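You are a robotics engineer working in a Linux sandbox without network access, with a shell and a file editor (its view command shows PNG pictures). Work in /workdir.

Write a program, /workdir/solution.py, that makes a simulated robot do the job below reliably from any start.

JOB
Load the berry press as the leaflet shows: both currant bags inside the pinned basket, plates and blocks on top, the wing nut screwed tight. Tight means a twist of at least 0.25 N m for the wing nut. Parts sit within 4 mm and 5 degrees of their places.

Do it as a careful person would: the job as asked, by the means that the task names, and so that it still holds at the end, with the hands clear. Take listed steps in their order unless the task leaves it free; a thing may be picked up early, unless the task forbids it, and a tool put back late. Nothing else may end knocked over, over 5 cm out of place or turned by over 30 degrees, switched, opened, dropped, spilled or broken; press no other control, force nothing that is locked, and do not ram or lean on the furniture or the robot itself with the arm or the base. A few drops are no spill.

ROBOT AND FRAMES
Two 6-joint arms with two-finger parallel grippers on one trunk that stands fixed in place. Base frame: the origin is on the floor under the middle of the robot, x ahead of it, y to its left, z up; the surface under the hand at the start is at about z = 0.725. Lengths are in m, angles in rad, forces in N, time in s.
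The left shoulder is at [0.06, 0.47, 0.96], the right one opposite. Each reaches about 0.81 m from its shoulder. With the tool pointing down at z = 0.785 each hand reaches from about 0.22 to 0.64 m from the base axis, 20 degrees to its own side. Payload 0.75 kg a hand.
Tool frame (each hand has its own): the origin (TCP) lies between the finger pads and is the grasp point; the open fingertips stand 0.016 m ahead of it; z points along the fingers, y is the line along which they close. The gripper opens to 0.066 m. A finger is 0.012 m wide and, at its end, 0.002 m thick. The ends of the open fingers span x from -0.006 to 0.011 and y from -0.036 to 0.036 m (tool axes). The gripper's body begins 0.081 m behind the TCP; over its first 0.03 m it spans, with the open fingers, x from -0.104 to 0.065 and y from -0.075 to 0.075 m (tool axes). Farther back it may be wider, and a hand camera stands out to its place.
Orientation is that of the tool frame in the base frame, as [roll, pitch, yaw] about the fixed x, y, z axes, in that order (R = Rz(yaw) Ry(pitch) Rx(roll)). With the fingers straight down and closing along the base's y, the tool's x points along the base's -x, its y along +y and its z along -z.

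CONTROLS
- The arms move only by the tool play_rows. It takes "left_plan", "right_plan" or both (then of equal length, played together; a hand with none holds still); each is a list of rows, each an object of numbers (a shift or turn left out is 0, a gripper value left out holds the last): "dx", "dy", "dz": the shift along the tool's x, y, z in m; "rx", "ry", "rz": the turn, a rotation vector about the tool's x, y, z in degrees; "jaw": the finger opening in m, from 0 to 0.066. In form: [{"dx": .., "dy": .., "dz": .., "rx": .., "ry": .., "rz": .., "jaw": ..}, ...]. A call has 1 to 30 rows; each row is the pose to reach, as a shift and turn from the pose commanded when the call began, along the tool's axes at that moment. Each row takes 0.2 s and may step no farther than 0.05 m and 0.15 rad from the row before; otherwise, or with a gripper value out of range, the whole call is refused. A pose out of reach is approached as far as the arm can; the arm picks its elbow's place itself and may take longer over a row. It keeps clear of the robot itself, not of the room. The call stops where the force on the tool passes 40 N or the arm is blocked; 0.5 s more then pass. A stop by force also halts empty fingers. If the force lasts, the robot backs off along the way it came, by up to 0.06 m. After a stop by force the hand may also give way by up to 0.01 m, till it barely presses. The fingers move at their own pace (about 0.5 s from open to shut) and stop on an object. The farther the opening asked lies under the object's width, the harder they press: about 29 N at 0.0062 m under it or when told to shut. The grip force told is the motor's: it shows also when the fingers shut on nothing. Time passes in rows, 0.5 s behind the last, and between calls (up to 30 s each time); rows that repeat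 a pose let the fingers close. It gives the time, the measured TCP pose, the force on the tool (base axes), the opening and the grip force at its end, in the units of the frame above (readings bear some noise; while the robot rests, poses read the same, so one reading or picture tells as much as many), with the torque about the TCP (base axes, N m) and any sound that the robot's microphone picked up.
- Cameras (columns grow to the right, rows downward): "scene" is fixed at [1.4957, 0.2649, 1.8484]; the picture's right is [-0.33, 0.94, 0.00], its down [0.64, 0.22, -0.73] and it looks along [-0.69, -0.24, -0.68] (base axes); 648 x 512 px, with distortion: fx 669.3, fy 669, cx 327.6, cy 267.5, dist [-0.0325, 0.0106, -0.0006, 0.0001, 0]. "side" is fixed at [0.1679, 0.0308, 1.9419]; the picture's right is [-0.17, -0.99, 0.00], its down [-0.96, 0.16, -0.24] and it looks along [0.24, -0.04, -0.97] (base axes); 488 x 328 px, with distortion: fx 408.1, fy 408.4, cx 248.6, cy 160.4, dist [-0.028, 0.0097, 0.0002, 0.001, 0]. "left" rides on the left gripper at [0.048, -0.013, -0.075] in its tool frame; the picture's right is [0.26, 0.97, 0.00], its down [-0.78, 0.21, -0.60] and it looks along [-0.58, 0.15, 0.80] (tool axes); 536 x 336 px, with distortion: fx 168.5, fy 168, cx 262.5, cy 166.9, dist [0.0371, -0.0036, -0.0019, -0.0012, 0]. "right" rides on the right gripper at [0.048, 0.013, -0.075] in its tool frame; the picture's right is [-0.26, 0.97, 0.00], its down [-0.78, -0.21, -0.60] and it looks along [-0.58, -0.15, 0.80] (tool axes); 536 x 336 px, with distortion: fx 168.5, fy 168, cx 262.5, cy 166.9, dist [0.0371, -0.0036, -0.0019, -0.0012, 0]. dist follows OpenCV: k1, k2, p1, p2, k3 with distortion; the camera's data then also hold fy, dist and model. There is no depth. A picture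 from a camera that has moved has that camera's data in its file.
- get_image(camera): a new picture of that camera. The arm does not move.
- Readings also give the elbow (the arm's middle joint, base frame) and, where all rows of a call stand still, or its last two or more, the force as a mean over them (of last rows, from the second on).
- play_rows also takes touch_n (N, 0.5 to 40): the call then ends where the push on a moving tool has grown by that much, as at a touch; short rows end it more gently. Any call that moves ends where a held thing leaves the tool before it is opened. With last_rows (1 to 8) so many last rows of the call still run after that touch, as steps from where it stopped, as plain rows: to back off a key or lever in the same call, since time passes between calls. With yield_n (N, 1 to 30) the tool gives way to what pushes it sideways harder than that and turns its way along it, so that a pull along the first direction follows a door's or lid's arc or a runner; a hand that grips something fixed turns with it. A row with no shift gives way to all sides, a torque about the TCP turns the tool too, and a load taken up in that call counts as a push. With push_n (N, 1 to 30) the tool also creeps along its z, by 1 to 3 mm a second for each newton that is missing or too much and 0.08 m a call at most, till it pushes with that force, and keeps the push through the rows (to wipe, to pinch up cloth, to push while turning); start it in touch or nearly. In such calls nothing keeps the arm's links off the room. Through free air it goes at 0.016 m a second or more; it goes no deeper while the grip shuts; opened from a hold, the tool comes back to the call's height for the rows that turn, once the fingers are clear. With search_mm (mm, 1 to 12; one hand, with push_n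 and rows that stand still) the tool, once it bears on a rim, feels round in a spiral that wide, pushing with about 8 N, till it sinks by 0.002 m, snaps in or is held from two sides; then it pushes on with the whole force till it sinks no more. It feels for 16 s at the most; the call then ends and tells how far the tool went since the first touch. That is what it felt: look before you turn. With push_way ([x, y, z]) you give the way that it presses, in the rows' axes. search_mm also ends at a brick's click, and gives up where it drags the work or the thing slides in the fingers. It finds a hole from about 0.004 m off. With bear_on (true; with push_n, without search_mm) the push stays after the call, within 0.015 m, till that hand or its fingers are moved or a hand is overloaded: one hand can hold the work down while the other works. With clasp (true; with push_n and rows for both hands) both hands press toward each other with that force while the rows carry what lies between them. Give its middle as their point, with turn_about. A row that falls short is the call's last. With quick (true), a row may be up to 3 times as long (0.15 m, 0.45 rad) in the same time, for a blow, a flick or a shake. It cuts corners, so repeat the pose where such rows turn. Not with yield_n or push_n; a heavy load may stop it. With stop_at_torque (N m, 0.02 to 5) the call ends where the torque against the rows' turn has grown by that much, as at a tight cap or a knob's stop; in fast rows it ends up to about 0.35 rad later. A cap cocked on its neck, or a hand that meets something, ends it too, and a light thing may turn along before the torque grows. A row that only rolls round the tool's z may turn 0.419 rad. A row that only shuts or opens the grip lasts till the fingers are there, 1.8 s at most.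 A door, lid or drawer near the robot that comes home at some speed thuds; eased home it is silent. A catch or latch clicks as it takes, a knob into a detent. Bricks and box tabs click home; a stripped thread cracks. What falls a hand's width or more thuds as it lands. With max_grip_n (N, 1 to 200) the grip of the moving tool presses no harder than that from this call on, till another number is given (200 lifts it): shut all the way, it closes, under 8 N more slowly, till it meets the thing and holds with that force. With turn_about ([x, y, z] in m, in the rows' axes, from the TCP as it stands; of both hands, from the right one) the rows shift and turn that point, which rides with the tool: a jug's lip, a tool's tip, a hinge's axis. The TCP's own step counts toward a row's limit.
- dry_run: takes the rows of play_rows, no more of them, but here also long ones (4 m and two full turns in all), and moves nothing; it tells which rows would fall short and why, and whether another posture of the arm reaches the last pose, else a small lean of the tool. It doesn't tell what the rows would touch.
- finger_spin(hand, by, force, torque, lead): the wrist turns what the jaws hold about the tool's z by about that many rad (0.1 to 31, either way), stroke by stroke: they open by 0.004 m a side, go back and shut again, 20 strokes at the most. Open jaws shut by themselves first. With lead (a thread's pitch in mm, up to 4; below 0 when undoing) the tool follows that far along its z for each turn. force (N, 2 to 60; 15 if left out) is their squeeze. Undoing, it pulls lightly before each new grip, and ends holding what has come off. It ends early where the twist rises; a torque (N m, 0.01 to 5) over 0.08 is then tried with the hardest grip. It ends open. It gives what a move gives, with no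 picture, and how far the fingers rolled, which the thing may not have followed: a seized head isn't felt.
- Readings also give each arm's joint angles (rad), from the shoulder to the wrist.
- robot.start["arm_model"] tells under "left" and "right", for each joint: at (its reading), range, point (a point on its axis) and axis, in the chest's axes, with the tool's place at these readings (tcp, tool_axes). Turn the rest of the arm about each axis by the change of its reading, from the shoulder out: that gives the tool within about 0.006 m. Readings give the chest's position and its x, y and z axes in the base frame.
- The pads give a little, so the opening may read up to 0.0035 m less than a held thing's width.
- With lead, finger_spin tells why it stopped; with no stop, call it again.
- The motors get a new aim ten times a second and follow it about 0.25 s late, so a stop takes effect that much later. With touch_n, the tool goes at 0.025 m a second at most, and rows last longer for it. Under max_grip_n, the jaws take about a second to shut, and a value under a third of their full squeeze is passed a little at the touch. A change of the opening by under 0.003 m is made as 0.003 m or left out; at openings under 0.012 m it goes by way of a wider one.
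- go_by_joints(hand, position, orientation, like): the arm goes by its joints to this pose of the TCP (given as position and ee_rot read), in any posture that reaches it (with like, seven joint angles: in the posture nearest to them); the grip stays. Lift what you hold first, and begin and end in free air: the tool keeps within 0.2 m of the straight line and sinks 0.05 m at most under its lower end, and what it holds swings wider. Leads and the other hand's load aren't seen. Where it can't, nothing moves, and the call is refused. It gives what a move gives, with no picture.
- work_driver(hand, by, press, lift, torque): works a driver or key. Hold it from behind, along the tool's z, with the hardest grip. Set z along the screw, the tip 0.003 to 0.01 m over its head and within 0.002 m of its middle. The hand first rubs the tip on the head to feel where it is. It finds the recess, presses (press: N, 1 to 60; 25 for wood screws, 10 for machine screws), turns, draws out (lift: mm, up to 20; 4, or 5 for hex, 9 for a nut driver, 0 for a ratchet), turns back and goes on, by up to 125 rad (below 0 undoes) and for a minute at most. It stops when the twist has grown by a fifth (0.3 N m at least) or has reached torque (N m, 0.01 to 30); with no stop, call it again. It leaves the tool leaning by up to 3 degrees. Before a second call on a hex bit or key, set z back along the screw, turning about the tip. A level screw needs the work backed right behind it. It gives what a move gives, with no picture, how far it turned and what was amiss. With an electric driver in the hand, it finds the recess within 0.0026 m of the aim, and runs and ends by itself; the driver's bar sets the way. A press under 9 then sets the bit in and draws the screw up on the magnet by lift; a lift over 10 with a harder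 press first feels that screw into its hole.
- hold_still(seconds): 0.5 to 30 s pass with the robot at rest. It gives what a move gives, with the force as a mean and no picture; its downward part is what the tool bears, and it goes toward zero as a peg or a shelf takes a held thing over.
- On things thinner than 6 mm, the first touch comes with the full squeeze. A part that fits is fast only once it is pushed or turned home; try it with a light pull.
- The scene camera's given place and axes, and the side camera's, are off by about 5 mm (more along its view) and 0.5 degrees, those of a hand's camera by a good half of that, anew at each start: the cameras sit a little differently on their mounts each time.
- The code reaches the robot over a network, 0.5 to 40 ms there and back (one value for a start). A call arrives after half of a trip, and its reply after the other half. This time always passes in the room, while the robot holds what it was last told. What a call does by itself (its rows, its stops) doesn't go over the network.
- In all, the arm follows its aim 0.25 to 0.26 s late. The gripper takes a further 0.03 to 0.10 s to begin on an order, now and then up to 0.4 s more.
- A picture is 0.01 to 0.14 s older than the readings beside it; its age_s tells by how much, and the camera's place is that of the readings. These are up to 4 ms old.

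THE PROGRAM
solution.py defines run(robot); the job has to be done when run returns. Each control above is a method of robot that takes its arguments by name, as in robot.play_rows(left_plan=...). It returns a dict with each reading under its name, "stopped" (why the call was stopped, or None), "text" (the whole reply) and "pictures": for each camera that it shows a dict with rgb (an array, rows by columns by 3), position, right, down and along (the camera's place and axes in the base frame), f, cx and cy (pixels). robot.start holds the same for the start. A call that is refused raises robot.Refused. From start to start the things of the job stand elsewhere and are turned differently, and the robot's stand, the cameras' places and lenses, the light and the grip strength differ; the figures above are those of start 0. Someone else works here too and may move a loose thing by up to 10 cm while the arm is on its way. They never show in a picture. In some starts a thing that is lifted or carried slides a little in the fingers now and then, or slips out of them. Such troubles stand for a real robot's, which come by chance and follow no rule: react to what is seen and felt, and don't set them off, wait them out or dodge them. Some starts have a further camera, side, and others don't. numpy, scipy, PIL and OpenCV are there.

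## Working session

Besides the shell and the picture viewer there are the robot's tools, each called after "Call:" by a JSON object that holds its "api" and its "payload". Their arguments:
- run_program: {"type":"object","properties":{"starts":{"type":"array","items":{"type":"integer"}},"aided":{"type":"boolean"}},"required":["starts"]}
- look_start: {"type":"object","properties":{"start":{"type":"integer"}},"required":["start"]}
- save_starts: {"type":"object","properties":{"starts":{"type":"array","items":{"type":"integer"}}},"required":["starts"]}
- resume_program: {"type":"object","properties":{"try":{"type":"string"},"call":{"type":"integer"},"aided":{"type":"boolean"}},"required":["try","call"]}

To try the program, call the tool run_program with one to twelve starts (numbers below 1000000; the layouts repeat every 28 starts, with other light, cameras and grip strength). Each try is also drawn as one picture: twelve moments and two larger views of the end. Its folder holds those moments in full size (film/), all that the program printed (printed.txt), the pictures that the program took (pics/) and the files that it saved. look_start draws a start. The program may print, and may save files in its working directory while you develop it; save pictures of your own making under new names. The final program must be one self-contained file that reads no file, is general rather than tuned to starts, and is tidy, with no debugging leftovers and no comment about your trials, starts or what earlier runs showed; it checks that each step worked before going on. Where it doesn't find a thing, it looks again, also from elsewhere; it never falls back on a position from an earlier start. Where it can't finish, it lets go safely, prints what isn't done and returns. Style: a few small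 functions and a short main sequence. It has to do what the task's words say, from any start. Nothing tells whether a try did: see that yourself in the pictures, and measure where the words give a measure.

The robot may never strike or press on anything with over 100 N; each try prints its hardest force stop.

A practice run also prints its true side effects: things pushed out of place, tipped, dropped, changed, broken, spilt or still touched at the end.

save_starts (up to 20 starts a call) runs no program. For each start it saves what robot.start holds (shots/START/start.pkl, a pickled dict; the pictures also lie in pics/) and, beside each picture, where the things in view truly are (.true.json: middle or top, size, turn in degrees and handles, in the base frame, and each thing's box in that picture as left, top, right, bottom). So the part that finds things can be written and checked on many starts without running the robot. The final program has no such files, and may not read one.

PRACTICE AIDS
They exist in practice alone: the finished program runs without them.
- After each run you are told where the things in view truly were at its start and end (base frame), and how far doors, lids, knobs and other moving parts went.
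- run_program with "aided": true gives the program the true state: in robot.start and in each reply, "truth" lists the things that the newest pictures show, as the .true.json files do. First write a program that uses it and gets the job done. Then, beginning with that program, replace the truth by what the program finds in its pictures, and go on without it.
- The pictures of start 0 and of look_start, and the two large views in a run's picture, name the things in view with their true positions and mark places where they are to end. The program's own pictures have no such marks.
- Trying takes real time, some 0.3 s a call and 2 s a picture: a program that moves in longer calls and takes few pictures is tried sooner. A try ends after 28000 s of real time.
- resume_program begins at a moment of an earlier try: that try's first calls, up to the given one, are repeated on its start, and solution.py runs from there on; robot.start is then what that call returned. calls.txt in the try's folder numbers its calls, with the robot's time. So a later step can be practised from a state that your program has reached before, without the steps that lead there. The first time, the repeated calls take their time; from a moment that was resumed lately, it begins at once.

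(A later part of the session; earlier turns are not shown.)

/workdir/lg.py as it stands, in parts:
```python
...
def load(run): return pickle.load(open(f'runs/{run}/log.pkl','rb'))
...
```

Call:
{"api": "run_program", "payload": {"starts": [201,204,205,206,207,208,209,210,211,212,213,214], "aided": true}}

```text
start 201: the program ran to its end; ended at 1361 s after 639 calls; force stops 1, the hardest at 40 N; side effects: berries does not stay where it was left; picture: runs/030_start201/film.png
truly, at the start (base frame, m): berry press middle [0.451, -0.1, 0.812], turned -90.0 degrees; black-banded basket half middle [0.48, 0.113, 0.775], turned 76.0 degrees; green-banded basket half middle [0.32, 0.13, 0.775], turned -45.0 degrees; currant bag middle [0.572, -0.316, 0.761], turned -89.0 degrees; pressing plate middle [0.27, -0.24, 0.742], turned -87.0 degrees; pressing block middle [0.282, -0.063, 0.737], turned 11.0 degrees; locking pin middle [0.35, 0.373, 0.733], turned 50.0 degrees; currant bag middle [0.441, -0.283, 0.761], turned 139.0 degrees; pressing plate middle [0.493, -0.439, 0.742], turned -3.0 degrees; pressing block middle [0.316, -0.447, 0.737], turned 55.0 degrees; locking pin middle [0.623, 0.38, 0.733], turned -71.0 degrees; wing nut middle [0.489, 0.28, 0.745], turned -79.0 degrees; pin holder middle [0.39, 0.285, 0.742], turned 0.0 degrees
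truly, at the end (base frame, m): berry press middle [0.435, -0.043, 0.812], turned -110.0 degrees; black-banded basket half middle [0.47, -0.056, 0.809], turned -110.0 degrees; green-banded basket half middle [0.417, -0.036, 0.809], turned 71.0 degrees; currant bag middle [0.473, -0.056, 0.795], turned -111.0 degrees; pressing plate middle [0.413, -0.034, 0.848], turned 69.0 degrees; pressing block middle [0.436, -0.066, 0.871], turned 67.0 degrees; locking pin middle [0.418, -0.118, 0.848], turned 66.0 degrees; currant bag middle [0.413, -0.036, 0.795], turned 70.0 degrees; pressing plate middle [0.473, -0.058, 0.848], turned -111.0 degrees; pressing block middle [0.449, -0.025, 0.871], turned -111.0 degrees; locking pin middle [0.469, 0.027, 0.848], turned -47.0 degrees; wing nut middle [0.444, -0.046, 0.902], turned 42.0 degrees; pin holder middle [0.39, 0.285, 0.742], turned 0.0 degrees
[34] Trying again: the right arm was stopped: stopped in row 8 (right hand): the force on the tool passed its limit at 40 N (the readings are from after the stop); the commanded pose is now the measured one

start 204: the program ran to its end; ended at 1377 s after 657 calls; force stops 0; side effects: none; picture: runs/030_start204/film.png
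truly, at the start (base frame, m): berry press middle [0.516, -0.039, 0.812], turned -92.0 degrees; black-banded basket half middle [0.579, 0.175, 0.775], turned -90.0 degrees; green-banded basket half middle [0.418, 0.195, 0.775], turned -87.0 degrees; currant bag middle [0.619, -0.214, 0.761], turned -144.0 degrees; pressing plate middle [0.533, -0.441, 0.742], turned 169.0 degrees; pressing block middle [0.402, -0.216, 0.737], turned 15.0 degrees; locking pin middle [0.312, 0.369, 0.733], turned 161.0 degrees; currant bag middle [0.38, -0.4, 0.761], turned -143.0 degrees; pressing plate middle [0.494, -0.308, 0.742], turned -70.0 degrees; pressing block middle [0.341, -0.138, 0.737], turned -174.0 degrees; locking pin middle [0.635, 0.326, 0.733], turned 1.0 degrees; wing nut middle [0.662, 0.436, 0.745], turned 46.0 degrees; pin holder middle [0.44, 0.335, 0.742], turned 0.0 degrees
truly, at the end (base frame, m): berry press middle [0.366, -0.009, 0.812], turned -131.0 degrees; black-banded basket half middle [0.394, -0.034, 0.809], turned -131.0 degrees; green-banded basket half middle [0.352, 0.004, 0.81], turned 47.0 degrees; currant bag middle [0.399, -0.034, 0.795], turned -130.0 degrees; pressing plate middle [0.349, 0.008, 0.848], turned 44.0 degrees; pressing block middle [0.388, 0.001, 0.871], turned -132.0 degrees; locking pin middle [0.425, 0.041, 0.85], turned -46.0 degrees; currant bag middle [0.349, 0.006, 0.795], turned 48.0 degrees; pressing plate middle [0.397, -0.034, 0.848], turned -131.0 degrees; pressing block middle [0.359, -0.03, 0.871], turned 49.0 degrees; locking pin middle [0.321, -0.072, 0.848], turned -2.0 degrees; wing nut middle [0.374, -0.015, 0.902], turned 128.0 degrees; pin holder middle [0.44, 0.335, 0.742], turned 0.0 degrees

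start 205: the program ran to its end; ended at 1160 s after 551 calls; force stops 0; side effects: none; picture: runs/030_start205/film.png
truly, at the start (base frame, m): berry press middle [0.53, -0.049, 0.812], turned -93.0 degrees; black-banded basket half middle [0.599, 0.196, 0.775], turned -72.0 degrees; green-banded basket half middle [0.428, 0.186, 0.775], turned -73.0 degrees; currant bag middle [0.621, -0.267, 0.761], turned -73.0 degrees; pressing plate middle [0.527, -0.445, 0.742], turned -94.0 degrees; pressing block middle [0.335, -0.004, 0.737], turned -86.0 degrees; locking pin middle [0.442, 0.442, 0.733], turned -49.0 degrees; currant bag middle [0.481, -0.262, 0.761], turned -56.0 degrees; pressing plate middle [0.338, -0.246, 0.742], turned 45.0 degrees; pressing block middle [0.328, -0.382, 0.737], turned -36.0 degrees; locking pin middle [0.333, 0.059, 0.733], turned -99.0 degrees; wing nut middle [0.63, 0.393, 0.745], turned -1.0 degrees; pin holder middle [0.44, 0.335, 0.742], turned 0.0 degrees
truly, at the end (base frame, m): berry press middle [0.423, -0.029, 0.812], turned -104.0 degrees; black-banded basket half middle [0.497, 0.144, 0.775], turned -39.0 degrees; green-banded basket half middle [0.459, -0.039, 0.809], turned -104.0 degrees; currant bag middle [0.463, -0.038, 0.795], turned -103.0 degrees; pressing plate middle [0.527, -0.445, 0.742], turned -94.0 degrees; pressing block middle [0.35, 0.118, 0.737], turned -60.0 degrees; locking pin middle [0.442, 0.442, 0.733], turned -49.0 degrees; currant bag middle [0.402, -0.025, 0.795], turned 76.0 degrees; pressing plate middle [0.338, -0.246, 0.742], turned 45.0 degrees; pressing block middle [0.328, -0.382, 0.737], turned -36.0 degrees; locking pin middle [0.333, 0.059, 0.733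], turned -99.0 degrees; wing nut middle [0.63, 0.393, 0.745], turned -1.0 degrees; pin holder middle [0.44, 0.335, 0.742], turned 0.0 degrees
[123] Trying again: the green does not go down into its place
[131] Trying again: the green is not where it was
[150] Trying again: the green does not go down into its place
[170] Trying again: the green does not go down into its place
[178] Trying again: the green is not where it was
[197] Trying again: the green does not go down into its place
[218] Trying again: the green does not go down into its place
[225] Not done: the green is not where it was. Still to go in: green, pin, pin, plate, plate, block, block, nut. Nut tight: False.

start 206: the program ran to its end; ended at 1384 s after 645 calls; force stops 0; side effects: none; picture: runs/030_start206/film.png
truly, at the start (base frame, m): berry press middle [0.538, 0.027, 0.812], turned -171.0 degrees; black-banded basket half middle [0.336, 0.199, 0.775], turned -94.0 degrees; green-banded basket half middle [0.488, 0.223, 0.775], turned -7.0 degrees; currant bag middle [0.615, -0.177, 0.761], turned 78.0 degrees; pressing plate middle [0.633, -0.368, 0.742], turned -119.0 degrees; pressing block middle [0.349, -0.153, 0.737], turned 136.0 degrees; locking pin middle [0.572, 0.401, 0.733], turned 159.0 degrees; currant bag middle [0.508, -0.235, 0.761], turned -81.0 degrees; pressing plate middle [0.489, -0.419, 0.742], turned 69.0 degrees; pressing block middle [0.382, -0.263, 0.737], turned -1.0 degrees; locking pin middle [0.514, 0.346, 0.733], turned 10.0 degrees; wing nut middle [0.67, 0.264, 0.745], turned 7.0 degrees; pin holder middle [0.44, 0.335, 0.742], turned 0.0 degrees
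truly, at the end (base frame, m): berry press middle [0.388, 0.012, 0.812], turned -162.0 degrees; black-banded basket half middle [0.4, -0.024, 0.809], turned -162.0 degrees; green-banded basket half middle [0.382, 0.031, 0.809], turned 18.0 degrees; currant bag middle [0.381, 0.034, 0.795], turned 18.0 degrees; pressing plate middle [0.38, 0.035, 0.848], turned 17.0 degrees; pressing block middle [0.411, 0.012, 0.871], turned -159.0 degrees; locking pin middle [0.317, -0.02, 0.848], turned 1.0 degrees; currant bag middle [0.401, -0.026, 0.795], turned -161.0 degrees; pressing plate middle [0.402, -0.026, 0.848], turned -162.0 degrees; pressing block middle [0.372, -0.003, 0.871], turned -160.0 degrees; locking pin middle [0.463, 0.028, 0.848], turned -15.0 degrees; wing nut middle [0.391, 0.003, 0.902], turned -120.0 degrees; pin holder middle [0.44, 0.335, 0.742], turned 0.0 degrees
[43] The bag sits badly and is taken again.

start 207: the program ran to its end; ended at 1589 s after 744 calls; force stops 0; side effects: none; picture: runs/030_start207/film.png
truly, at the start (base frame, m): berry press middle [0.538, -0.006, 0.812], turned -174.0 degrees; black-banded basket half middle [0.632, 0.252, 0.775], turned -87.0 degrees; green-banded basket half middle [0.375, 0.173, 0.775], turned 3.0 degrees; currant bag middle [0.597, -0.231, 0.761], turned 27.0 degrees; pressing plate middle [0.616, -0.416, 0.742], turned -131.0 degrees; pressing block middle [0.351, 0.037, 0.737], turned 57.0 degrees; locking pin middle [0.341, 0.429, 0.733], turned 9.0 degrees; currant bag middle [0.365, -0.337, 0.761], turned 1.0 degrees; pressing plate middle [0.383, -0.227, 0.742], turned -97.0 degrees; pressing block middle [0.481, -0.347, 0.737], turned 171.0 degrees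; locking pin middle [0.532, 0.262, 0.733], turned -118.0 degrees; wing nut middle [0.35, 0.28, 0.745], turned 99.0 degrees; pin holder middle [0.44, 0.385, 0.742], turned 0.0 degrees
truly, at the end (base frame, m): berry press middle [0.413, -0.01, 0.812], turned 163.0 degrees; black-banded basket half middle [0.401, -0.046, 0.809], turned 164.0 degrees; green-banded basket half middle [0.417, 0.01, 0.809], turned -16.0 degrees; currant bag middle [0.419, 0.012, 0.795], turned -17.0 degrees; pressing plate middle [0.4, -0.05, 0.848], turned 163.0 degrees; pressing block middle [0.39, -0.013, 0.871], turned 163.0 degrees; locking pin middle [0.336, 0.003, 0.848], turned 61.0 degrees; currant bag middle [0.401, -0.048, 0.795], turned 164.0 degrees; pressing plate middle [0.42, 0.013, 0.848], turned -16.0 degrees; pressing block middle [0.43, -0.023, 0.871], turned 164.0 degrees; locking pin middle [0.483, -0.039, 0.848], turned -36.0 degrees; wing nut middle [0.41, -0.019, 0.902], turned -135.0 degrees; pin holder middle [0.44, 0.385, 0.742], turned 0.0 degrees
[151] Trying again: the plate has turned between the fingers
[193] Trying again: the right arm was stopped: stopped in row 1 (right hand): the held thing left the tool; the commanded pose is now the measured one

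start 208: the program ran to its end; ended at 1370 s after 639 calls; force stops 0; side effects: none; picture: runs/030_start208/film.png
truly, at the start (base frame, m): berry press middle [0.488, -0.038, 0.812], turned -89.0 degrees; black-banded basket half middle [0.549, 0.217, 0.775], turned -92.0 degrees; green-banded basket half middle [0.438, 0.182, 0.775], turned -95.0 degrees; currant bag middle [0.584, -0.272, 0.761], turned -80.0 degrees; pressing plate middle [0.626, -0.45, 0.742], turned -94.0 degrees; pressing block middle [0.388, -0.41, 0.737], turned -46.0 degrees; locking pin middle [0.309, 0.315, 0.733], turned -84.0 degrees; currant bag middle [0.477, -0.225, 0.761], turned -31.0 degrees; pressing plate middle [0.479, -0.371, 0.742], turned 89.0 degrees; pressing block middle [0.361, -0.21, 0.737], turned -170.0 degrees; locking pin middle [0.324, 0.151, 0.733], turned -11.0 degrees; wing nut middle [0.69, 0.302, 0.745], turned -148.0 degrees; pin holder middle [0.44, 0.335, 0.742], turned 0.0 degrees
truly, at the end (base frame, m): berry press middle [0.382, -0.026, 0.812], turned -108.0 degrees; black-banded basket half middle [0.419, -0.036, 0.809], turned -107.0 degrees; green-banded basket half middle [0.363, -0.021, 0.809], turned 73.0 degrees; currant bag middle [0.423, -0.037, 0.795], turned -107.0 degrees; pressing plate middle [0.423, -0.037, 0.848], turned -108.0 degrees; pressing block middle [0.387, -0.048, 0.871], turned -105.0 degrees; locking pin middle [0.369, -0.102, 0.848], turned 69.0 degrees; currant bag middle [0.36, -0.019, 0.795], turned 74.0 degrees; pressing plate middle [0.362, -0.018, 0.848], turned 73.0 degrees; pressing block middle [0.398, -0.007, 0.871], turned 73.0 degrees; locking pin middle [0.414, 0.045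, 0.848], turned 5.0 degrees; wing nut middle [0.391, -0.029, 0.902], turned 45.0 degrees; pin holder middle [0.44, 0.335, 0.742], turned 0.0 degrees

start 209: the program ran to its end; ended at 1341 s after 634 calls; force stops 0; side effects: none; picture: runs/030_start209/film.png
truly, at the start (base frame, m): berry press middle [0.448, -0.031, 0.812], turned -91.0 degrees; black-banded basket half middle [0.529, 0.175, 0.775], turned -90.0 degrees; green-banded basket half middle [0.347, 0.167, 0.775], turned 31.0 degrees; currant bag middle [0.537, -0.21, 0.761], turned -79.0 degrees; pressing plate middle [0.588, -0.402, 0.742], turned 58.0 degrees; pressing block middle [0.301, -0.209, 0.737], turned -114.0 degrees; locking pin middle [0.258, 0.371, 0.733], turned -176.0 degrees; currant bag middle [0.404, -0.279, 0.761], turned -66.0 degrees; pressing plate middle [0.413, -0.515, 0.742], turned 112.0 degrees; pressing block middle [0.283, -0.367, 0.737], turned -102.0 degrees; locking pin middle [0.569, 0.307, 0.733], turned 5.0 degrees; wing nut middle [0.653, 0.312, 0.745], turned 157.0 degrees; pin holder middle [0.39, 0.335, 0.742], turned 0.0 degrees
truly, at the end (base frame, m): berry press middle [0.393, 0.008, 0.812], turned -92.0 degrees; black-banded basket half middle [0.431, 0.007, 0.809], turned -93.0 degrees; green-banded basket half middle [0.374, 0.009, 0.809], turned 88.0 degrees; currant bag middle [0.37, 0.009, 0.795], turned 87.0 degrees; pressing plate middle [0.435, 0.006, 0.848], turned -96.0 degrees; pressing block middle [0.401, -0.012, 0.871], turned -93.0 degrees; locking pin middle [0.399, -0.069, 0.848], turned 56.0 degrees; currant bag middle [0.434, 0.006, 0.795], turned -94.0 degrees; pressing plate middle [0.373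, 0.01, 0.848], turned 88.0 degrees; pressing block middle [0.404, 0.029, 0.871], turned 88.0 degrees; locking pin middle [0.406, 0.085, 0.848], turned 65.0 degrees; wing nut middle [0.402, 0.008, 0.902], turned 7.0 degrees; pin holder middle [0.39, 0.335, 0.742], turned 0.0 degrees
[82] Trying again: the left arm was stopped: stopped in row 13 (left hand): the held thing left the tool; the commanded pose is now the measured one

start 210: the program ran to its end; ended at 1656 s after 770 calls; force stops 0; side effects: none; picture: runs/030_start210/film.png
truly, at the start (base frame, m): berry press middle [0.562, 0.017, 0.812], turned -90.0 degrees; black-banded basket half middle [0.586, 0.233, 0.775], turned 159.0 degrees; green-banded basket half middle [0.38, 0.243, 0.775], turned 47.0 degrees; currant bag middle [0.573, -0.212, 0.761], turned -72.0 degrees; pressing plate middle [0.411, -0.372, 0.742], turned -74.0 degrees; pressing block middle [0.371, -0.042, 0.737], turned -76.0 degrees; locking pin middle [0.608, 0.419, 0.733], turned 64.0 degrees; currant bag middle [0.716, -0.399, 0.761], turned 48.0 degrees; pressing plate middle [0.578, -0.395, 0.742], turned -60.0 degrees; pressing block middle [0.467, -0.199, 0.737], turned 147.0 degrees; locking pin middle [0.595, 0.369, 0.733], turned 85.0 degrees; wing nut middle [0.37, 0.427, 0.745], turned 64.0 degrees
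truly, at the end (base frame, m): berry press middle [0.398, 0.001, 0.812], turned -90.0 degrees; black-banded basket half middle [0.437, 0.002, 0.809], turned -89.0 degrees; green-banded basket half middle [0.379, 0.0, 0.809], turned 91.0 degrees; currant bag middle [0.44, 0.003, 0.795], turned -89.0 degrees; pressing plate middle [0.376, -0.001, 0.848], turned 91.0 degrees; pressing block middle [0.408, -0.02, 0.871], turned -89.0 degrees; locking pin middle [0.409, -0.075, 0.848], turned 87.0 degrees; currant bag middle [0.376, 0.0, 0.795], turned 91.0 degrees; pressing plate middle [0.439, 0.002, 0.848], turned -89.0 degrees; pressing block middle [0.406, 0.022, 0.871], turned 93.0 degrees; locking pin middle [0.406, 0.078, 0.848], turned 10.0 degrees; wing nut middle [0.408, 0.001, 0.902], turned 40.0 degrees; pin holder middle [0.49, 0.385, 0.742], turned 0.0 degrees
[62] Trying again: the right arm was stopped: stopped in row 8 (right hand): the held thing left the tool; the commanded pose is now the measured one
[173] Trying again: the plate has turned between the fingers

start 211: the program ran to its end; ended at 1561 s after 710 calls; force stops 2, the hardest at 40 N; side effects: none; picture: runs/030_start211/film.png
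truly, at the start (base frame, m): berry press middle [0.58, -0.087, 0.812], turned 10.0 degrees; black-banded basket half middle [0.683, 0.161, 0.775], turned -5.0 degrees; green-banded basket half middle [0.476, 0.146, 0.775], turned 60.0 degrees; currant bag middle [0.593, -0.318, 0.761], turned -121.0 degrees; pressing plate middle [0.447, -0.489, 0.742], turned -57.0 degrees; pressing block middle [0.414, -0.308, 0.737], turned -14.0 degrees; locking pin middle [0.588, 0.388, 0.733], turned -111.0 degrees; currant bag middle [0.5, -0.293, 0.761], turned -96.0 degrees; pressing plate middle [0.726, -0.448, 0.742], turned -80.0 degrees; pressing block middle [0.638, -0.502, 0.737], turned 145.0 degrees; locking pin middle [0.434, 0.28, 0.733], turned 49.0 degrees; wing nut middle [0.682, 0.289, 0.745], turned -90.0 degrees; pin holder middle [0.54, 0.285, 0.742], turned 0.0 degrees
truly, at the end (base frame, m): berry press middle [0.464, -0.085, 0.812], turned -13.0 degrees; black-banded basket half middle [0.473, -0.048, 0.809], turned -12.0 degrees; green-banded basket half middle [0.46, -0.104, 0.809], turned 168.0 degrees; currant bag middle [0.459, -0.107, 0.795], turned 168.0 degrees; pressing plate middle [0.461, -0.107, 0.848], turned 167.0 degrees; pressing block middle [0.487, -0.079, 0.871], turned 169.0 degrees; locking pin middle [0.541, -0.092, 0.848], turned 11.0 degrees; currant bag middle [0.472, -0.044, 0.795], turned -11.0 degrees; pressing plate middle [0.473, -0.044, 0.848], turned -13.0 degrees; pressing block middle [0.447, -0.073, 0.871], turned 169.0 degrees; locking pin middle [0.392, -0.06, 0.848], turned 55.0 degrees; wing nut middle [0.466, -0.076, 0.902], turned -91.0 degrees; pin holder middle [0.544, 0.288, 0.742], turned 0.0 degrees
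[28] Trying again: the right arm was stopped: stopped in row 6 (right hand): the force on the tool passed its limit at 40 N (the readings are from after the stop); the commanded pose is now the measured one
[84] Trying again: the fingers did not get round the pin
[106] Trying again: the fingers did not get round the pin
[197] Trying again: the left arm was stopped: stopped in row 18 (left hand): the force on the tool passed its limit at 40 N (the readings are from after the stop); the commanded pose is now the measured one

start 212: the program ran to its end; ended at 1915 s after 844 calls; force stops 0; side effects: none; picture: runs/030_start212/film.png
truly, at the start (base frame, m): berry press middle [0.564, 0.034, 0.812], turned -92.0 degrees; black-banded basket half middle [0.624, 0.284, 0.775], turned -103.0 degrees; green-banded basket half middle [0.42, 0.309, 0.775], turned 150.0 degrees; currant bag middle [0.599, -0.182, 0.761], turned 71.0 degrees; pressing plate middle [0.612, -0.312, 0.742], turned 7.0 degrees; pressing block middle [0.403, 0.058, 0.737], turned 161.0 degrees; locking pin middle [0.412, 0.183, 0.733], turned 3.0 degrees; currant bag middle [0.434, -0.151, 0.761], turned 76.0 degrees; pressing plate middle [0.457, -0.326, 0.742], turned -111.0 degrees; pressing block middle [0.333, -0.244, 0.737], turned -114.0 degrees; locking pin middle [0.687, 0.328, 0.733], turned 7.0 degrees; wing nut middle [0.544, 0.505, 0.745], turned -106.0 degrees
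truly, at the end (base frame, m): berry press middle [0.383, 0.015, 0.812], turned -123.0 degrees; black-banded basket half middle [0.416, -0.005, 0.809], turned -122.0 degrees; green-banded basket half middle [0.368, 0.025, 0.809], turned 57.0 degrees; currant bag middle [0.364, 0.026, 0.795], turned 58.0 degrees; pressing plate middle [0.419, -0.009, 0.848], turned -123.0 degrees; pressing block middle [0.405, 0.027, 0.871], turned -124.0 degrees; locking pin middle [0.433, 0.075, 0.848], turned -65.0 degrees; currant bag middle [0.417, -0.009, 0.795], turned -123.0 degrees; pressing plate middle [0.366, 0.026, 0.848], turned 57.0 degrees; pressing block middle [0.382, -0.01, 0.871], turned 57.0 degrees; locking pin middle [0.35, -0.055, 0.848], turned 36.0 degrees; wing nut middle [0.391, 0.009, 0.902], turned 8.0 degrees; pin holder middle [0.44, 0.435, 0.742], turned 0.0 degrees
[120] Trying again: the left arm was stopped: stopped in row 1 (left hand): the held thing left the tool; the commanded pose is now the measured one

start 213: the program ran to its end; ended at 1463 s after 667 calls; force stops 0; side effects: none; picture: runs/030_start213/film.png
truly, at the start (base frame, m): berry press middle [0.4, -0.1, 0.812], turned -90.0 degrees; black-banded basket half middle [0.426, 0.116, 0.775], turned -135.0 degrees; green-banded basket half middle [0.509, 0.375, 0.775], turned -89.0 degrees; currant bag middle [0.272, -0.329, 0.761], turned 39.0 degrees; pressing plate middle [0.563, -0.438, 0.742], turned -141.0 degrees; pressing block middle [0.225, -0.109, 0.737], turned -35.0 degrees; locking pin middle [0.252, 0.264, 0.733], turned -38.0 degrees; currant bag middle [0.453, -0.3, 0.761], turned -167.0 degrees; pressing plate middle [0.371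, -0.474, 0.742], turned -150.0 degrees; pressing block middle [0.235, -0.488, 0.737], turned 43.0 degrees; locking pin middle [0.4, 0.368, 0.733], turned 168.0 degrees; wing nut middle [0.652, 0.211, 0.745], turned 96.0 degrees; pin holder middle [0.34, 0.285, 0.742], turned 0.0 degrees; leaflet middle [0.686, -0.103, 0.858], turned -92.0 degrees
truly, at the end (base frame, m): berry press middle [0.364, -0.032, 0.812], turned -116.0 degrees; black-banded basket half middle [0.399, -0.048, 0.809], turned -115.0 degrees; green-banded basket half middle [0.346, -0.024, 0.809], turned 65.0 degrees; currant bag middle [0.402, -0.05, 0.795], turned -115.0 degrees; pressing plate middle [0.403, -0.05, 0.848], turned -116.0 degrees; pressing block middle [0.38, -0.017, 0.871], turned -115.0 degrees; locking pin middle [0.34, -0.105, 0.848], turned 59.0 degrees; currant bag middle [0.343, -0.023, 0.795], turned 64.0 degrees; pressing plate middle [0.344, -0.022, 0.848], turned 64.0 degrees; pressing block middle [0.365, -0.055, 0.871], turned -115.0 degrees; locking pin middle [0.405, 0.034, 0.848], turned -37.0 degrees; wing nut middle [0.372, -0.036, 0.902], turned 65.0 degrees; pin holder middle [0.34, 0.285, 0.742], turned 0.0 degrees

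start 214: the program ran to its end; ended at 1397 s after 669 calls; force stops 0; side effects: none; picture: runs/030_start214/film.png
truly, at the start (base frame, m): berry press middle [0.488, -0.091, 0.812], turned -101.0 degrees; black-banded basket half middle [0.556, 0.358, 0.775], turned 102.0 degrees; green-banded basket half middle [0.422, 0.138, 0.775], turned 8.0 degrees; currant bag middle [0.516, -0.3, 0.761], turned 7.0 degrees; pressing plate middle [0.745, -0.404, 0.742], turned 143.0 degrees; pressing block middle [0.297, -0.239, 0.737], turned 18.0 degrees; locking pin middle [0.58, 0.141, 0.733], turned 37.0 degrees; currant bag middle [0.301, -0.072, 0.761], turned -95.0 degrees; pressing plate middle [0.587, -0.422, 0.742], turned 117.0 degrees; pressing block middle [0.373, -0.4, 0.737], turned -124.0 degrees; locking pin middle [0.332, 0.292, 0.733], turned -19.0 degrees; wing nut middle [0.265, 0.175, 0.745], turned -45.0 degrees; pin holder middle [0.391, 0.285, 0.742], turned 1.0 degrees
truly, at the end (base frame, m): berry press middle [0.382, -0.017, 0.812], turned -107.0 degrees; black-banded basket half middle [0.418, -0.028, 0.809], turned -107.0 degrees; green-banded basket half middle [0.364, -0.012, 0.809], turned 73.0 degrees; currant bag middle [0.423, -0.028, 0.795], turned -108.0 degrees; pressing plate middle [0.421, -0.031, 0.848], turned -108.0 degrees; pressing block middle [0.385, -0.041, 0.871], turned 72.0 degrees; locking pin middle [0.414, 0.053, 0.848], turned 7.0 degrees; currant bag middle [0.359, -0.008, 0.795], turned 71.0 degrees; pressing plate middle [0.36, -0.012, 0.848], turned 73.0 degrees; pressing block middle [0.396, -0.001, 0.871], turned 74.0 degrees; locking pin middle [0.368, -0.093, 0.848],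 turned 41.0 degrees; wing nut middle [0.391, -0.02, 0.902], turned 96.0 degrees; pin holder middle [0.392, 0.285, 0.742], turned 0.0 degrees
```

```bash
cd /workdir; W=230 ./lg 030_start205 0 22 full | cut -c1-260; echo ...; W=200 ./lg 030_start205 55 100 full
```

```text
 1 l [480 107 287] w65.9 pre:.55 hol:.78
 2 l [280 61 301] w65.9 pla:.75 blo:.76
 3 l [281 379 303] w65.9 hol:.73 pin:.65 pin:.53
 4 l [431 360 302] w65.9 bla:.39 hol:.75 nut:.65 pin:.52
 5 l [569 380 299] w65.9 gre:.33 nut:.64
 6 l [605 401 286] w65.9 nut:.65
 7 l [566 188 286] w65.9 gre:.38 hol:.78 pin:.63
 8 r [ 480 -104 291] w65.9 pre:.54 bag:.69 pla:.69
 9 r [280 -58 302] w65.9 pre:.39 pla:.70 blo:.71 pin:.59
 10 r [ 279 -380 301] w65.9 pla:.64 pla:.69
 11 r [ 430 -360 301] w65.9 bag:.68 pla:.56
 12 r [ 571 -379 299] w65.9 bag:.66 pla:.65
 13 r [ 606 -400 285] w65.9 
 14 r [ 565 -187 287] w65.9 bag:.69 bag:.64 pla:.63
 15 l [644 111 176] w65.9 gre:.42
 16 l [215 344 214] w65.9 pin:.47
 17 l [409 227 215] w65.9 bla:.43 hol:.73 pin:.53
 18 l [577 228 209] w65.9 gre:.42 nut:.68
 19 l [259 94 249] w65.9 blo:.76 pin:.62
 20 l [205 -23 211] w65.9 blo:.75 pin:.61
 21 l [380 107 247] w65.9 bla:.49 pin:.61
 22 l [463 118 249] w65.9 bla:.48 gre:.44
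...
 55 r [350 5 53] w5.1 
 56 r [346 13 53] w5.8 
>> let_go c126 
>> install c128 
>> fetch_press c128 
 57 r [408 -35 278] w65.6 pre:.59 bla:.39 bag:.63 blo:.79
>> orient c130 
 58 l [305 -29 250] w65.9 pre:.55 pla:.73 blo:.78 pin:.46
 press (1.7 1.9 0.5 -0.0 -0.0 -0.3)
 59 r [ 489 -264 207] w65.6 bag:.66 bag:.63 pla:.64
>> take c136 bag right cost 1.4 seat (1, 0) contact [-18. 29.53 58. ] toolz [0.42, 0.03, -0.91] spare 0.016 rough False
 60 r [ 465 -241 117] w58.6 bag:.67 bag:.55 blo:.68
 61 r [ 465 -241 85] w58.6 bag:.58
 62 r [ 462 -242 89] w42.6 *bag:.57 hand (-0.0 -0.1 -0.5 0.0 -0.4 0.7)
>> lower c144 
 63 r [386 -46 187] w42.6 pre:.53 *bag:.61 pla:.71 blo:.76 hand (-0.0 -0.1 -0.5 0.0 -0.4 0.7) goal (-13.1 1.7 87.9 -0.5 -0.0 0.1)
 64 r [395 -47 124] w42.6 pre:.49 *bag:.60 pin:.53 hand (-0.0 -0.1 -0.5 0.0 -0.4 0.6) goal (-4.3 0.6 24.6 -0.4 0.4 0.4)
 65 r [397 -48 111] w42.6 pre:.47 *bag:.59 pin:.54 hand (0.0 -0.1 -0.5 0.0 -0.4 0.6) goal (-1.6 -0.3 11.7 -0.2 0.4 0.4)
 66 r [399 -47 99] w42.6 pre:.51 *bag:.59 pin:.54 hand (0.0 -0.1 -0.5 0.0 -0.4 0.6) goal (1.0 1.1 -0.7 0.1 -0.0 -0.0)
>> let_go c154 
 67 r [400 -46 149] w48.6 pre:.50 bag:.59 pla:.72 blo:.75 pin:.55
>> install c157 
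>> correction c157 
 68 r [441 -61 245] w65.6 pre:.54 bag:.30 pla:.70 pin:.63
 69 r [425 -38 249] w65.6 pre:.54 bag:.48 blo:.76
 seat bag 1 .52 est(-1.0 -0.8 32.1 -0.2 0.6 179.8) true(-1.5 -1.0 34.5 -0.0 -0.0 -180.0) tilt 0
 70 r [ 597 -268 207] w65.6 bag:.64 pla:.65
>> take c164 bag right cost 2.9 seat (0, 0) contact [24. 28.38 58. ] toolz [-0.34, 0.04, -0.94] spare 0.016 rough False
 71 r [ 628 -297 119] w58.6 bag:.69
 72 r [ 629 -296 86] w58.6 bag:.64
 73 r [ 624 -298 85] w41.0 *bag:.64 hand (-0.8 0.2 -2.1 -1.3 -3.2 -1.1)
>> lower c172 
 74 r [468 -73 184] w41.0 pre:.48 bag:.59 *bag:.67 pla:.68 blo:.75 pin:.52 hand (-0.8 0.2 -2.1 -1.3 -3.2 -1.1) goal (13.8 -3.9 87.8 -0.2 0.2 -0.0)
 75 r [456 -71 122] w41.0 pre:.49 bag:.42 *bag:.67 hand (-0.8 0.2 -2.1 -1.3 -3.2 -1.1) goal (2.1 -1.9 25.8 -0.2 0.3 -0.1)
 76 r [455 -69 108] w41.0 pre:.54 bag:.46 *bag:.68 hand (-0.8 0.2 -2.1 -1.3 -3.1 -1.1) goal (0.5 -0.3 11.9 -0.0 0.3 -0.1)
 77 r [454 -69 97] w41.0 pre:.54 bag:.45 *bag:.66 hand (-0.8 0.2 -2.1 -1.3 -3.1 -1.1) goal (0.6 0.9 0.3 0.1 -0.2 -0.2)
>> let_go c180 
 78 r [454 -68 149] w47.0 pre:.52 bag:.41 bag:.71 blo:.75
>> install c183 
>> correction c183 
 79 r [442 -60 247] w65.9 pre:.46 bag:.24 bag:.45 pla:.66 pin:.59
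 80 r [424 -38 251] w65.9 pre:.48 bag:.47 bag:.52 blo:.76
 seat bag 0 .28 est(-1.3 1.0 33.3 0.5 -0.1 -1.1) true(-1.7 1.0 34.5 0.0 0.0 -1.0) tilt 0
 seat bag 1 .65 est(0.4 -2.0 32.4 -2.6 0.9 179.6) true(-0.9 -1.0 34.5 0.0 0.0 179.0) tilt 0
 81 l [445 188 261] w65.9 bla:.45 gre:.45 bag:.50 hol:.78 pin:.57
>> take c191 black left cost 1.6 seat (0, 0) contact [-15.99 58.87 86. ] toolz [0.55, 0.15, -0.82] spare 0.016 rough False
 82 l [450 221 143] w24.3 bla:.43 blo:.77 pin:.59
 83 l [449 219 111] w24.3 bla:.43 blo:.75
 84 l [447 219 118] w8.6 *bla:.40 blo:.75 hand (5.6 1.8 0.4 -1.8 4.9 1.0)
>> lower c200 
 85 l [490 -17 228] w8.6 pre:.40 *bla:.44 hand (5.6 1.8 0.4 -1.8 4.9 1.0) goal (-4.3 5.2 102.3 0.5 0.2 -0.4)
 86 l [492 -15 226] w8.6 pre:.42 *bla:.44 bag:.42 hand (5.6 1.8 0.4 -1.8 4.9 1.0) goal (-2.8 6.3 100.2 0.4 0.2 0.0)
 87 l [491 -14 230] w8.6 pre:.41 *bla:.43 hand (5.6 1.8 0.4 -1.8 4.9 1.0) goal (-4.2 8.4 104.2 0.8 0.4 -0.1)
 88 l [492 -16 229] w8.6 pre:.41 *bla:.44 bag:.52 hand (5.6 1.8 0.4 -1.8 4.9 1.0) goal (-2.7 5.7 103.4 0.2 0.1 -0.1)
 89 l [494 -20 207] w8.6 pre:.43 *bla:.43 bag:.39 hand (5.6 1.8 0.4 -1.8 4.9 1.0) goal (0.2 1.6 81.3 0.2 0.0 -0.0)
 90 l [494 -20 190] w8.6 pre:.43 *bla:.42 bag:.31 hand (5.6 1.8 0.4 -1.8 4.9 1.0) goal (0.7 0.9 63.8 0.0 -0.3 -0.2)
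 91 l [496 -19 165] w8.6 pre:.49 *bla:.43 bag:.51 hand (5.6 1.8 0.4 -1.8 4.9 1.0) goal (2.2 1.9 39.8 0.0 0.1 -0.0)
 92 l [497 -23 143] w8.6 pre:.48 *bla:.41 bag:.48 hand (5.6 1.8 0.4 -1.8 4.9 1.0) goal (3.1 -1.0 17.3 -0.0 -0.1 -0.2)
 93 l [497 -22 127] w9.0 pre:.49 *bla:.43 bag:.46 hand (7.7 3.6 0.5 -3.0 6.2 0.4) goal (2.8 -3.0 1.8 -1.6 0.7 -0.3)
 94 l [493 -22 127] w8.6 pre:.48 *bla:.41 bag:.59 hand (7.7 3.6 0.5 -3.0 6.2 0.4) goal (0.5 -1.4 0.5 -0.5 -0.6 -0.0)
>> let_go c220 
 95 l [490 -21 175] w30.7 pre:.42 bla:.39 bag:.32
>> install c223 
>> correction c223 
 96 l [408 -7 248] w65.6 pre:.46 bla:.37 bag:.56 bag:.46 pla:.72
 97 l [415 1 246] w65.6 pre:.36 bla:.43 bag:.44 bag:.43 blo:.78 pin:.54
 seat black 0 .25 est(0.7 0.3 33.5 0.4 0.0 -0.0) true(-246.6 83.9 0.5 0.0 0.0 32.0) tilt 0
 98 l [586 251 257] w65.6 gre:.42 hol:.78 pin:.66
>> take c230 green left cost 1.8 seat None contact [-15.99 58.87 86. ] toolz [0.25, 0.07, -0.97] spare 0.016 rough False
 99 l [620 228 145] w24.3 gre:.31
100 l [622 226 117] w24.3 gre:.29
```

```bash
cd /workdir && ls runs/030_start201; cat runs/030_start201/printed.txt | tail -5; W=200 ./lg 030_start201 34 85
```

```text
calls.txt
dbg
film
film.png
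forces.txt
log.txt
pics
printed.txt
solution.py
state_108.pkl
state_139.pkl
state_167.pkl
state_203.pkl
state_238.pkl
state_274.pkl
state_31.pkl
state_315.pkl
state_348.pkl
state_382.pkl
state_409.pkl
state_444.pkl
state_478.pkl
state_484.pkl
state_495.pkl
state_506.pkl
state_517.pkl
state_528.pkl
state_539.pkl
state_550.pkl
state_561.pkl
state_572.pkl
state_583.pkl
state_594.pkl
state_605.pkl
state_616.pkl
state_69.pkl
state_87.pkl
[34] Trying again: the right arm was stopped: stopped in row 8 (right hand): the force on the tool passed its limit at 40 N (the readings are from after the stop); the commanded pose is now the measured one
 34 r [423 1 51] w4.4 
STOP play_rows stopped in row 8 (right hand): the force on the tool passed its limit at 40 N (the readings are from after the stop); the commanded pose is now the measured one
PRINT Trying again: the right arm was stopped: stopped in row 8 (right hand): the force on the tool passed its limit at 40 N (the readings are from after the stop); the commanded pose is now the measu
>> recover c85 
>> let_go c85 
>> install c87 
>> fetch_press c87 
 35 r [429 -94 281] w66.0
>> drag c90 (array([430., -40.]), array([457.36, -84.68]))
>> take c90 press right cost 0.0 seat None contact [-18.43 96.25 43. ] toolz [0.17, 0.03, -0.98] spare 0.016 rough False
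 36 r [407 1 106] w20.0 
 37 r [408 2 73] w20.0 
 38 r [409 4 53] w4.4 
 39 r [412 14 52] w4.6 
 40 r [408 27 52] w4.6 
 41 r [395 37 52] w4.4 
>> let_go c106 
>> install c108 
>> fetch_press c108 
 42 r [412 -50 281] w66.0
>> orient c110 
 43 l [318 -35 251] w66.0
 press (-0.6 -2.8 0.5 -0.0 0.0 -0.2)
 44 r [ 452 -282 206] w66.0
>> take c116 bag right cost 1.4 seat (1, 0) contact [-18. 29.53 58. ] toolz [0.42, 0.03, -0.91] spare 0.016 rough False
 45 r [ 458 -299 119] w59.0
 46 r [ 455 -297 87] w59.0
 47 r [ 453 -297 90] w43.6 *bag:.40 hand (-0.9 -1.2 -4.0 0.3 -0.1 0.4)
>> lower c125 
 48 r [393 -60 185] w43.6 *bag:.36 hand (-0.9 -1.2 -4.0 0.3 -0.1 0.4) goal (-16.2 1.4 85.7 -0.1 0.0 0.5)
 49 r [405 -62 125] w43.6 *bag:.41 hand (-0.9 -1.2 -3.9 0.3 -0.0 0.4) goal (-4.2 -1.7 25.5 -0.1 0.3 0.1)
 50 r [407 -62 110] w43.6 *bag:.38 hand (-0.9 -1.3 -3.9 0.3 -0.0 0.4) goal (-2.5 -1.5 10.2 -0.4 0.3 0.1)
 51 r [409 -60 111] w43.6 *bag:.38 hand (-0.9 -1.2 -3.9 0.3 -0.0 0.4) goal (-0.1 0.6 12.4 0.0 -0.1 0.0)
 52 r [410 -60 100] w43.6 *bag:.37 hand (-0.9 -1.3 -3.9 0.3 -0.0 0.4) goal (0.6 0.8 0.7 0.3 -0.0 0.1)
>> let_go c136 
 53 r [410 -60 151] w49.5
>> install c139 
>> correction c139 
 54 r [453 -78 247] w65.6
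 55 r [432 -55 249] w65.6
 seat bag 1 .49 est(-0.8 0.3 33.6 -2.9 0.5 -179.2) true(-0.2 0.8 34.5 -0.0 -0.0 -179.0) tilt 0
 56 r [ 577 -318 208] w65.6
>> take c147 bag right cost 1.7 seat (0, 0) contact [18. 29.53 58. ] toolz [-0.34, 0.03, -0.94] spare 0.016 rough False
 57 r [ 569 -338 120] w58.5
 58 r [ 569 -339 89] w58.5
 59 r [ 567 -336 93] w42.9 *bag:.46 hand (-0.9 -0.1 -0.4 0.2 -1.1 -0.3)
>> lower c156 
 60 r [484 -72 191] w42.9 *bag:.46 hand (-0.9 -0.1 -0.4 0.2 -1.1 -0.3) goal (13.6 -2.5 88.1 -0.4 0.2 -0.0)
 61 r [472 -71 130] w42.9 *bag:.47 hand (-0.9 -0.1 -0.4 0.2 -1.1 -0.3) goal (2.4 -1.6 27.1 -0.0 -0.0 -0.0)
 62 r [471 -70 114] w42.9 *bag:.47 hand (-0.9 -0.1 -0.4 0.2 -1.1 -0.3) goal (0.6 -0.1 11.8 0.1 -0.0 -0.0)
 63 r [471 -69 104] w42.9 *bag:.47 hand (-0.9 -0.1 -0.4 0.2 -1.1 -0.3) goal (1.3 1.3 1.3 0.5 -0.3 -0.0)
>> let_go c164 
 64 r [472 -68 156] w48.8
>> install c167 
>> correction c167 
 65 r [452 -78 247] w66.0
 66 r [433 -56 251] w66.0
 seat bag 0 .39 est(-1.0 1.3 34.2 0.5 1.2 -0.4) true(-1.8 2.3 34.5 0.0 0.0 0.0) tilt 0
 seat bag 1 .52 est(-1.4 0.6 33.0 -3.5 0.7 -179.1) true(-0.2 0.8 34.5 -0.0 -0.0 -179.0) tilt 0
 67 l [507 147 256] w66.0
>> take c176 black left cost 1.4 seat (0, 0) contact [-3.87 52.61 86. ] toolz [0.43, 0.25, -0.87] spare 0.016 rough False
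 68 l [516 181 142] w24.2
 69 l [516 181 114] w24.2
 70 l [515 180 119] w8.1 *bla:.34 hand (2.1 -0.4 -3.9 1.0 0.2 1.7)
>> lower c184 
 71 l [500 -23 230] w8.1 *bla:.36 hand (2.1 -0.4 -3.9 1.0 0.2 1.7) goal (-0.6 1.5 102.3 0.3 0.8 -0.0)
 72 l [498 -23 203] w8.1 *bla:.33 hand (2.1 -0.4 -3.9 0.9 0.2 1.7) goal (-3.5 1.9 74.9 0.4 0.8 -0.3)
 73 l [500 -25 209] w8.1 *bla:.35 hand (2.1 -0.4 -3.9 0.9 0.2 1.7) goal (0.8 -1.2 80.0 -0.1 -0.1 0.3)
 74 l [499 -23 186] w8.1 *bla:.32 hand (2.1 -0.4 -3.9 0.9 0.2 1.7) goal (-0.3 0.7 57.2 0.0 -0.0 0.1)
 75 l [499 -23 164] w8.1 *bla:.28 hand (2.1 -0.4 -3.9 0.9 0.2 1.7) goal (-1.3 0.9 36.1 0.2 0.3 0.2)
 76 l [500 -24 140] w8.1 *bla:.22 hand (2.1 -0.4 -3.9 0.9 0.2 1.7) goal (-1.2 0.6 12.3 0.3 0.6 0.4)
 77 l [502 -24 129] w8.1 *bla:.37 hand (2.4 -2.3 -5.5 3.0 1.0 0.9) goal (-0.5 -0.4 2.2 -0.5 2.5 -0.2)
 78 l [498 -23 130] w8.1 *bla:.38 hand (2.4 -2.3 -5.5 3.0 1.0 0.9) goal (-1.0 0.2 0.3 -0.3 0.3 0.3)
>> let_go c200 
 79 l [495 -25 182] w30.1
>> install c203 
>> correction c203 
 80 l [419 -22 248] w66.0
 81 l [418 -8 244] w66.0
 seat black 0 .16 est(-0.3 -0.2 33.5 -0.0 0.1 0.4) true(-1.0 1.8 34.5 0.0 0.0 0.0) tilt 0
 82 l [330 142 264] w66.0
>> take c210 green left cost 0.1 seat (1, 0) contact [ 0. 61. 86.] toolz [-0.26, 0.0, -0.97] spare 0.016 rough False
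 83 l [343 155 146] w24.2
 84 l [342 157 114] w24.2
 85 l [343 157 120] w8.6 *gre:.53 hand (0.9 0.5 -1.3 -0.2 0.3 0.8)
>> lower c218 
```

```bash
cd /workdir && cat > dev/full.py <<'E'
import sys,cv2,numpy as np,pickle
run=sys.argv[1]; ims=[]
for n in sys.argv[2:]:
    im=pickle.load(open(f'/workdir/runs/{run}/dbg/{int(n):03d}.pkl','rb'))['pic']['rgb'][...,::-1].copy(); im=cv2.resize(im,None,fx=1.5,fy=1.5,interpolation=cv2.INTER_CUBIC); cv2.putText(im,n,(5,25),0,.8,(0,255,255),2); ims.append(im)
while len(ims)%2: ims.append(0*ims[0])
cv2.imwrite('/workdir/v/a.png',np.vstack([np.hstack(ims[i:i+2]) for i in range(0,len(ims),2)]))
E
python dev/full.py 030_start205 4 5 17 81; cp v/a.png v/b.png; grep -n "survey" runs/030_start205/log.txt | cut -c1-600; W=200 ./lg 030_start201 85 200 | grep -v '^ *[0-9]' | cut -c1-150 | tail -120
```

```text
36:survey press(1.9 0.4 0.6 -0.1 -0.0 60.4) black(-170.7 -9.3 0.1 -0.0 -0.0 -0.7) green(171.3 10.1 -0.3 -0.0 -0.0 0.9) bag(2.5 0.7 -0.0 0.0 0.0 0.1) bag(1.2 -0.6 0.0 0.0 -0.0 0.1) holder(1.9 1.4 -0.1 0.0 -0.0 -0.3) plate(2.4 -0.0 0.0 0.0 -0.0 0.5) plate(1.8 -0.7 0.0 -0.0 0.0 0.7) block(1.3 0.6 -0.0 -0.0 0.0 -179.7) block(2.6 0.1 -0.0 0.0 -0.0 -179.5) nut(1.5 0.9 -0.4 0.0 0.0 0.2) pin(1.8 1.0 -0.1 0.0 0.0 0.1) pin(3.6 -0.9 -0.2 0.0 -0.0 -3.2)
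>> lower c218 
>> let_go c235 
>> install c238 
>> correction c238 
 seat green 1 .21 est(0.9 0.0 33.8 0.0 0.0 179.7) true(0.8 -0.6 34.5 0.0 0.0 180.0) tilt 0
>> take c247 pin left cost 1.6 seat (1, 260) contact [ 0. 0. 52.] toolz [-0.0, -0.91, -0.42] spare 0.016 rough False
>> gauge_pin c256 
>> lower c263 
>> let_go c271 
>> install c274 
>> correction c274 
 seat pin 1 .25 est(-76.4 0.1 92.3 -0.4 -1.1 80.2) true(-77.4 -0.5 92.5 0.0 0.0 63.0) tilt 0
>> take c283 pin left cost 2.1 seat (0, 160) contact [ 0. 0. 52.] toolz [-0.0, -0.91, -0.42] spare 0.016 rough False
>> gauge_pin c291 
>> lower c298 
>> let_go c312 
>> install c315 
>> correction c315 
 seat pin 0 .33 est(76.7 -0.8 91.9 -1.2 -0.1 160.3) true(75.5 -0.6 92.5 0.0 0.0 176.0) tilt 0
 seat pin 1 .31 est(-76.9 0.5 92.3 -0.3 -1.2 79.9) true(-78.3 -0.6 92.5 0.0 0.0 62.0) tilt 0
>> take c324 plate right cost 0.8 seat (0, 0) contact [12. 29. 22.] toolz [-0.42, 0.0, -0.91] spare 0.016 rough False
>> lower c332 
>> let_go c345 
>> install c348 
>> correction c348 
 seat plate 0 .18 est(-0.6 0.1 105.9 0.1 0.1 0.2) true(-1.5 0.8 106.5 0.0 0.0 0.0) tilt 0
>> take c355 plate right cost 1.2 seat (1, 0) contact [-12. 29. 22.] toolz [0.34, -0.0, -0.94] spare 0.016 rough False
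>> lower c363 
>> let_go c378 
>> install c382 
>> correction c382 
 seat plate 0 .22 est(-0.7 0.8 106.0 0.3 -0.4 -0.5) true(-1.5 0.8 106.5 0.0 0.0 0.0) tilt 0
 seat plate 1 .51 est(-1.2 -0.1 106.8 -0.6 -1.5 179.7) true(-1.5 -1.0 106.5 0.0 0.0 180.0) tilt 0
>> take c389 block right cost 0.7 seat (0, 180) contact [ 0. 18. 17.] toolz [-0.0, -0.26, -0.97] spare 0.016 rough False
>> lower c397 
>> let_go c405 
>> install c409 
>> correction c409 
 seat block 0 .31 est(20.0 0.5 133.1 0.9 0.4 178.4) true(19.6 0.7 134.5 0.0 0.0 179.0) tilt 0
>> take c416 block right cost 0.7 seat (1, 0) contact [ 0. -18. 17.] toolz [0.0, 0.34, -0.94] spare 0.016 rough False
>> lower c424 
>> let_go c441 
>> install c444 
>> correction c444 
 seat block 0 .27 est(19.8 0.8 133.0 2.3 1.1 178.9) true(19.6 0.7 134.5 0.0 0.0 179.0) tilt 0
 seat block 1 .49 est(-20.9 0.9 134.9 0.7 -0.4 -1.2) true(-22.1 2.2 134.5 0.0 0.0 -1.0) tilt 0
>> take c453 nut left cost 0.6 seat (0, 20) contact [ 0. 0. 25.] toolz [0.5, -0.0, -0.87] spare 0.016 rough False
>> lower c461 
>> let_go c474 
>> install c478 
>> correction c478 
 seat nut 0 .12 est(-0.7 0.7 167.9 -0.1 0.3 19.8) true(-0.6 0.5 169.0 -0.0 -0.0 -160.0) tilt 0
>> screw c484 
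 yaw -89 j6 2.36 tq .06 z 30.8
 yaw -89 j6 2.36 tq .04 z 30.7
 yaw -91 j6 2.39 tq .05 z 31.4
 yaw -93 j6 2.43 tq .05 z 31.7
 nut (443.4 -47.6 168.4 0.3 0.2 -79.0) [([0.444, -0.045, 0.913], 101.0)]
>> screw c495 
 yaw -85 j6 2.29 tq .06 z 31.5
 yaw -89 j6 2.35 tq .06 z 31.5
 yaw -91 j6 2.40 tq .09 z 31.4
 yaw -93 j6 2.42 tq .08 z 31.5
 nut (443.0 -47.3 168.5 0.2 0.0 -36.7) [([0.444, -0.045, 0.912], -39.0)]
>> screw c506 
 yaw -84 j6 2.28 tq .05 z 31.2
 yaw -89 j6 2.35 tq .06 z 31.6
 yaw -91 j6 2.39 tq .03 z 31.6
 yaw -93 j6 2.42 tq .05 z 31.7
 nut (443.0 -47.1 168.0 0.1 0.0 -34.7) [([0.444, -0.045, 0.911], 144.0)]
>> screw c517 
 yaw -88 j6 2.34 tq .07 z 31.9
 yaw -89 j6 2.35 tq .06 z 31.8
 yaw -91 j6 2.39 tq .05 z 31.4
 yaw -93 j6 2.43 tq .05 z 29.9
 nut (443.0 -47.1 167.4 0.0 0.0 -33.4) [([0.444, -0.045, 0.91], -34.0)]
```

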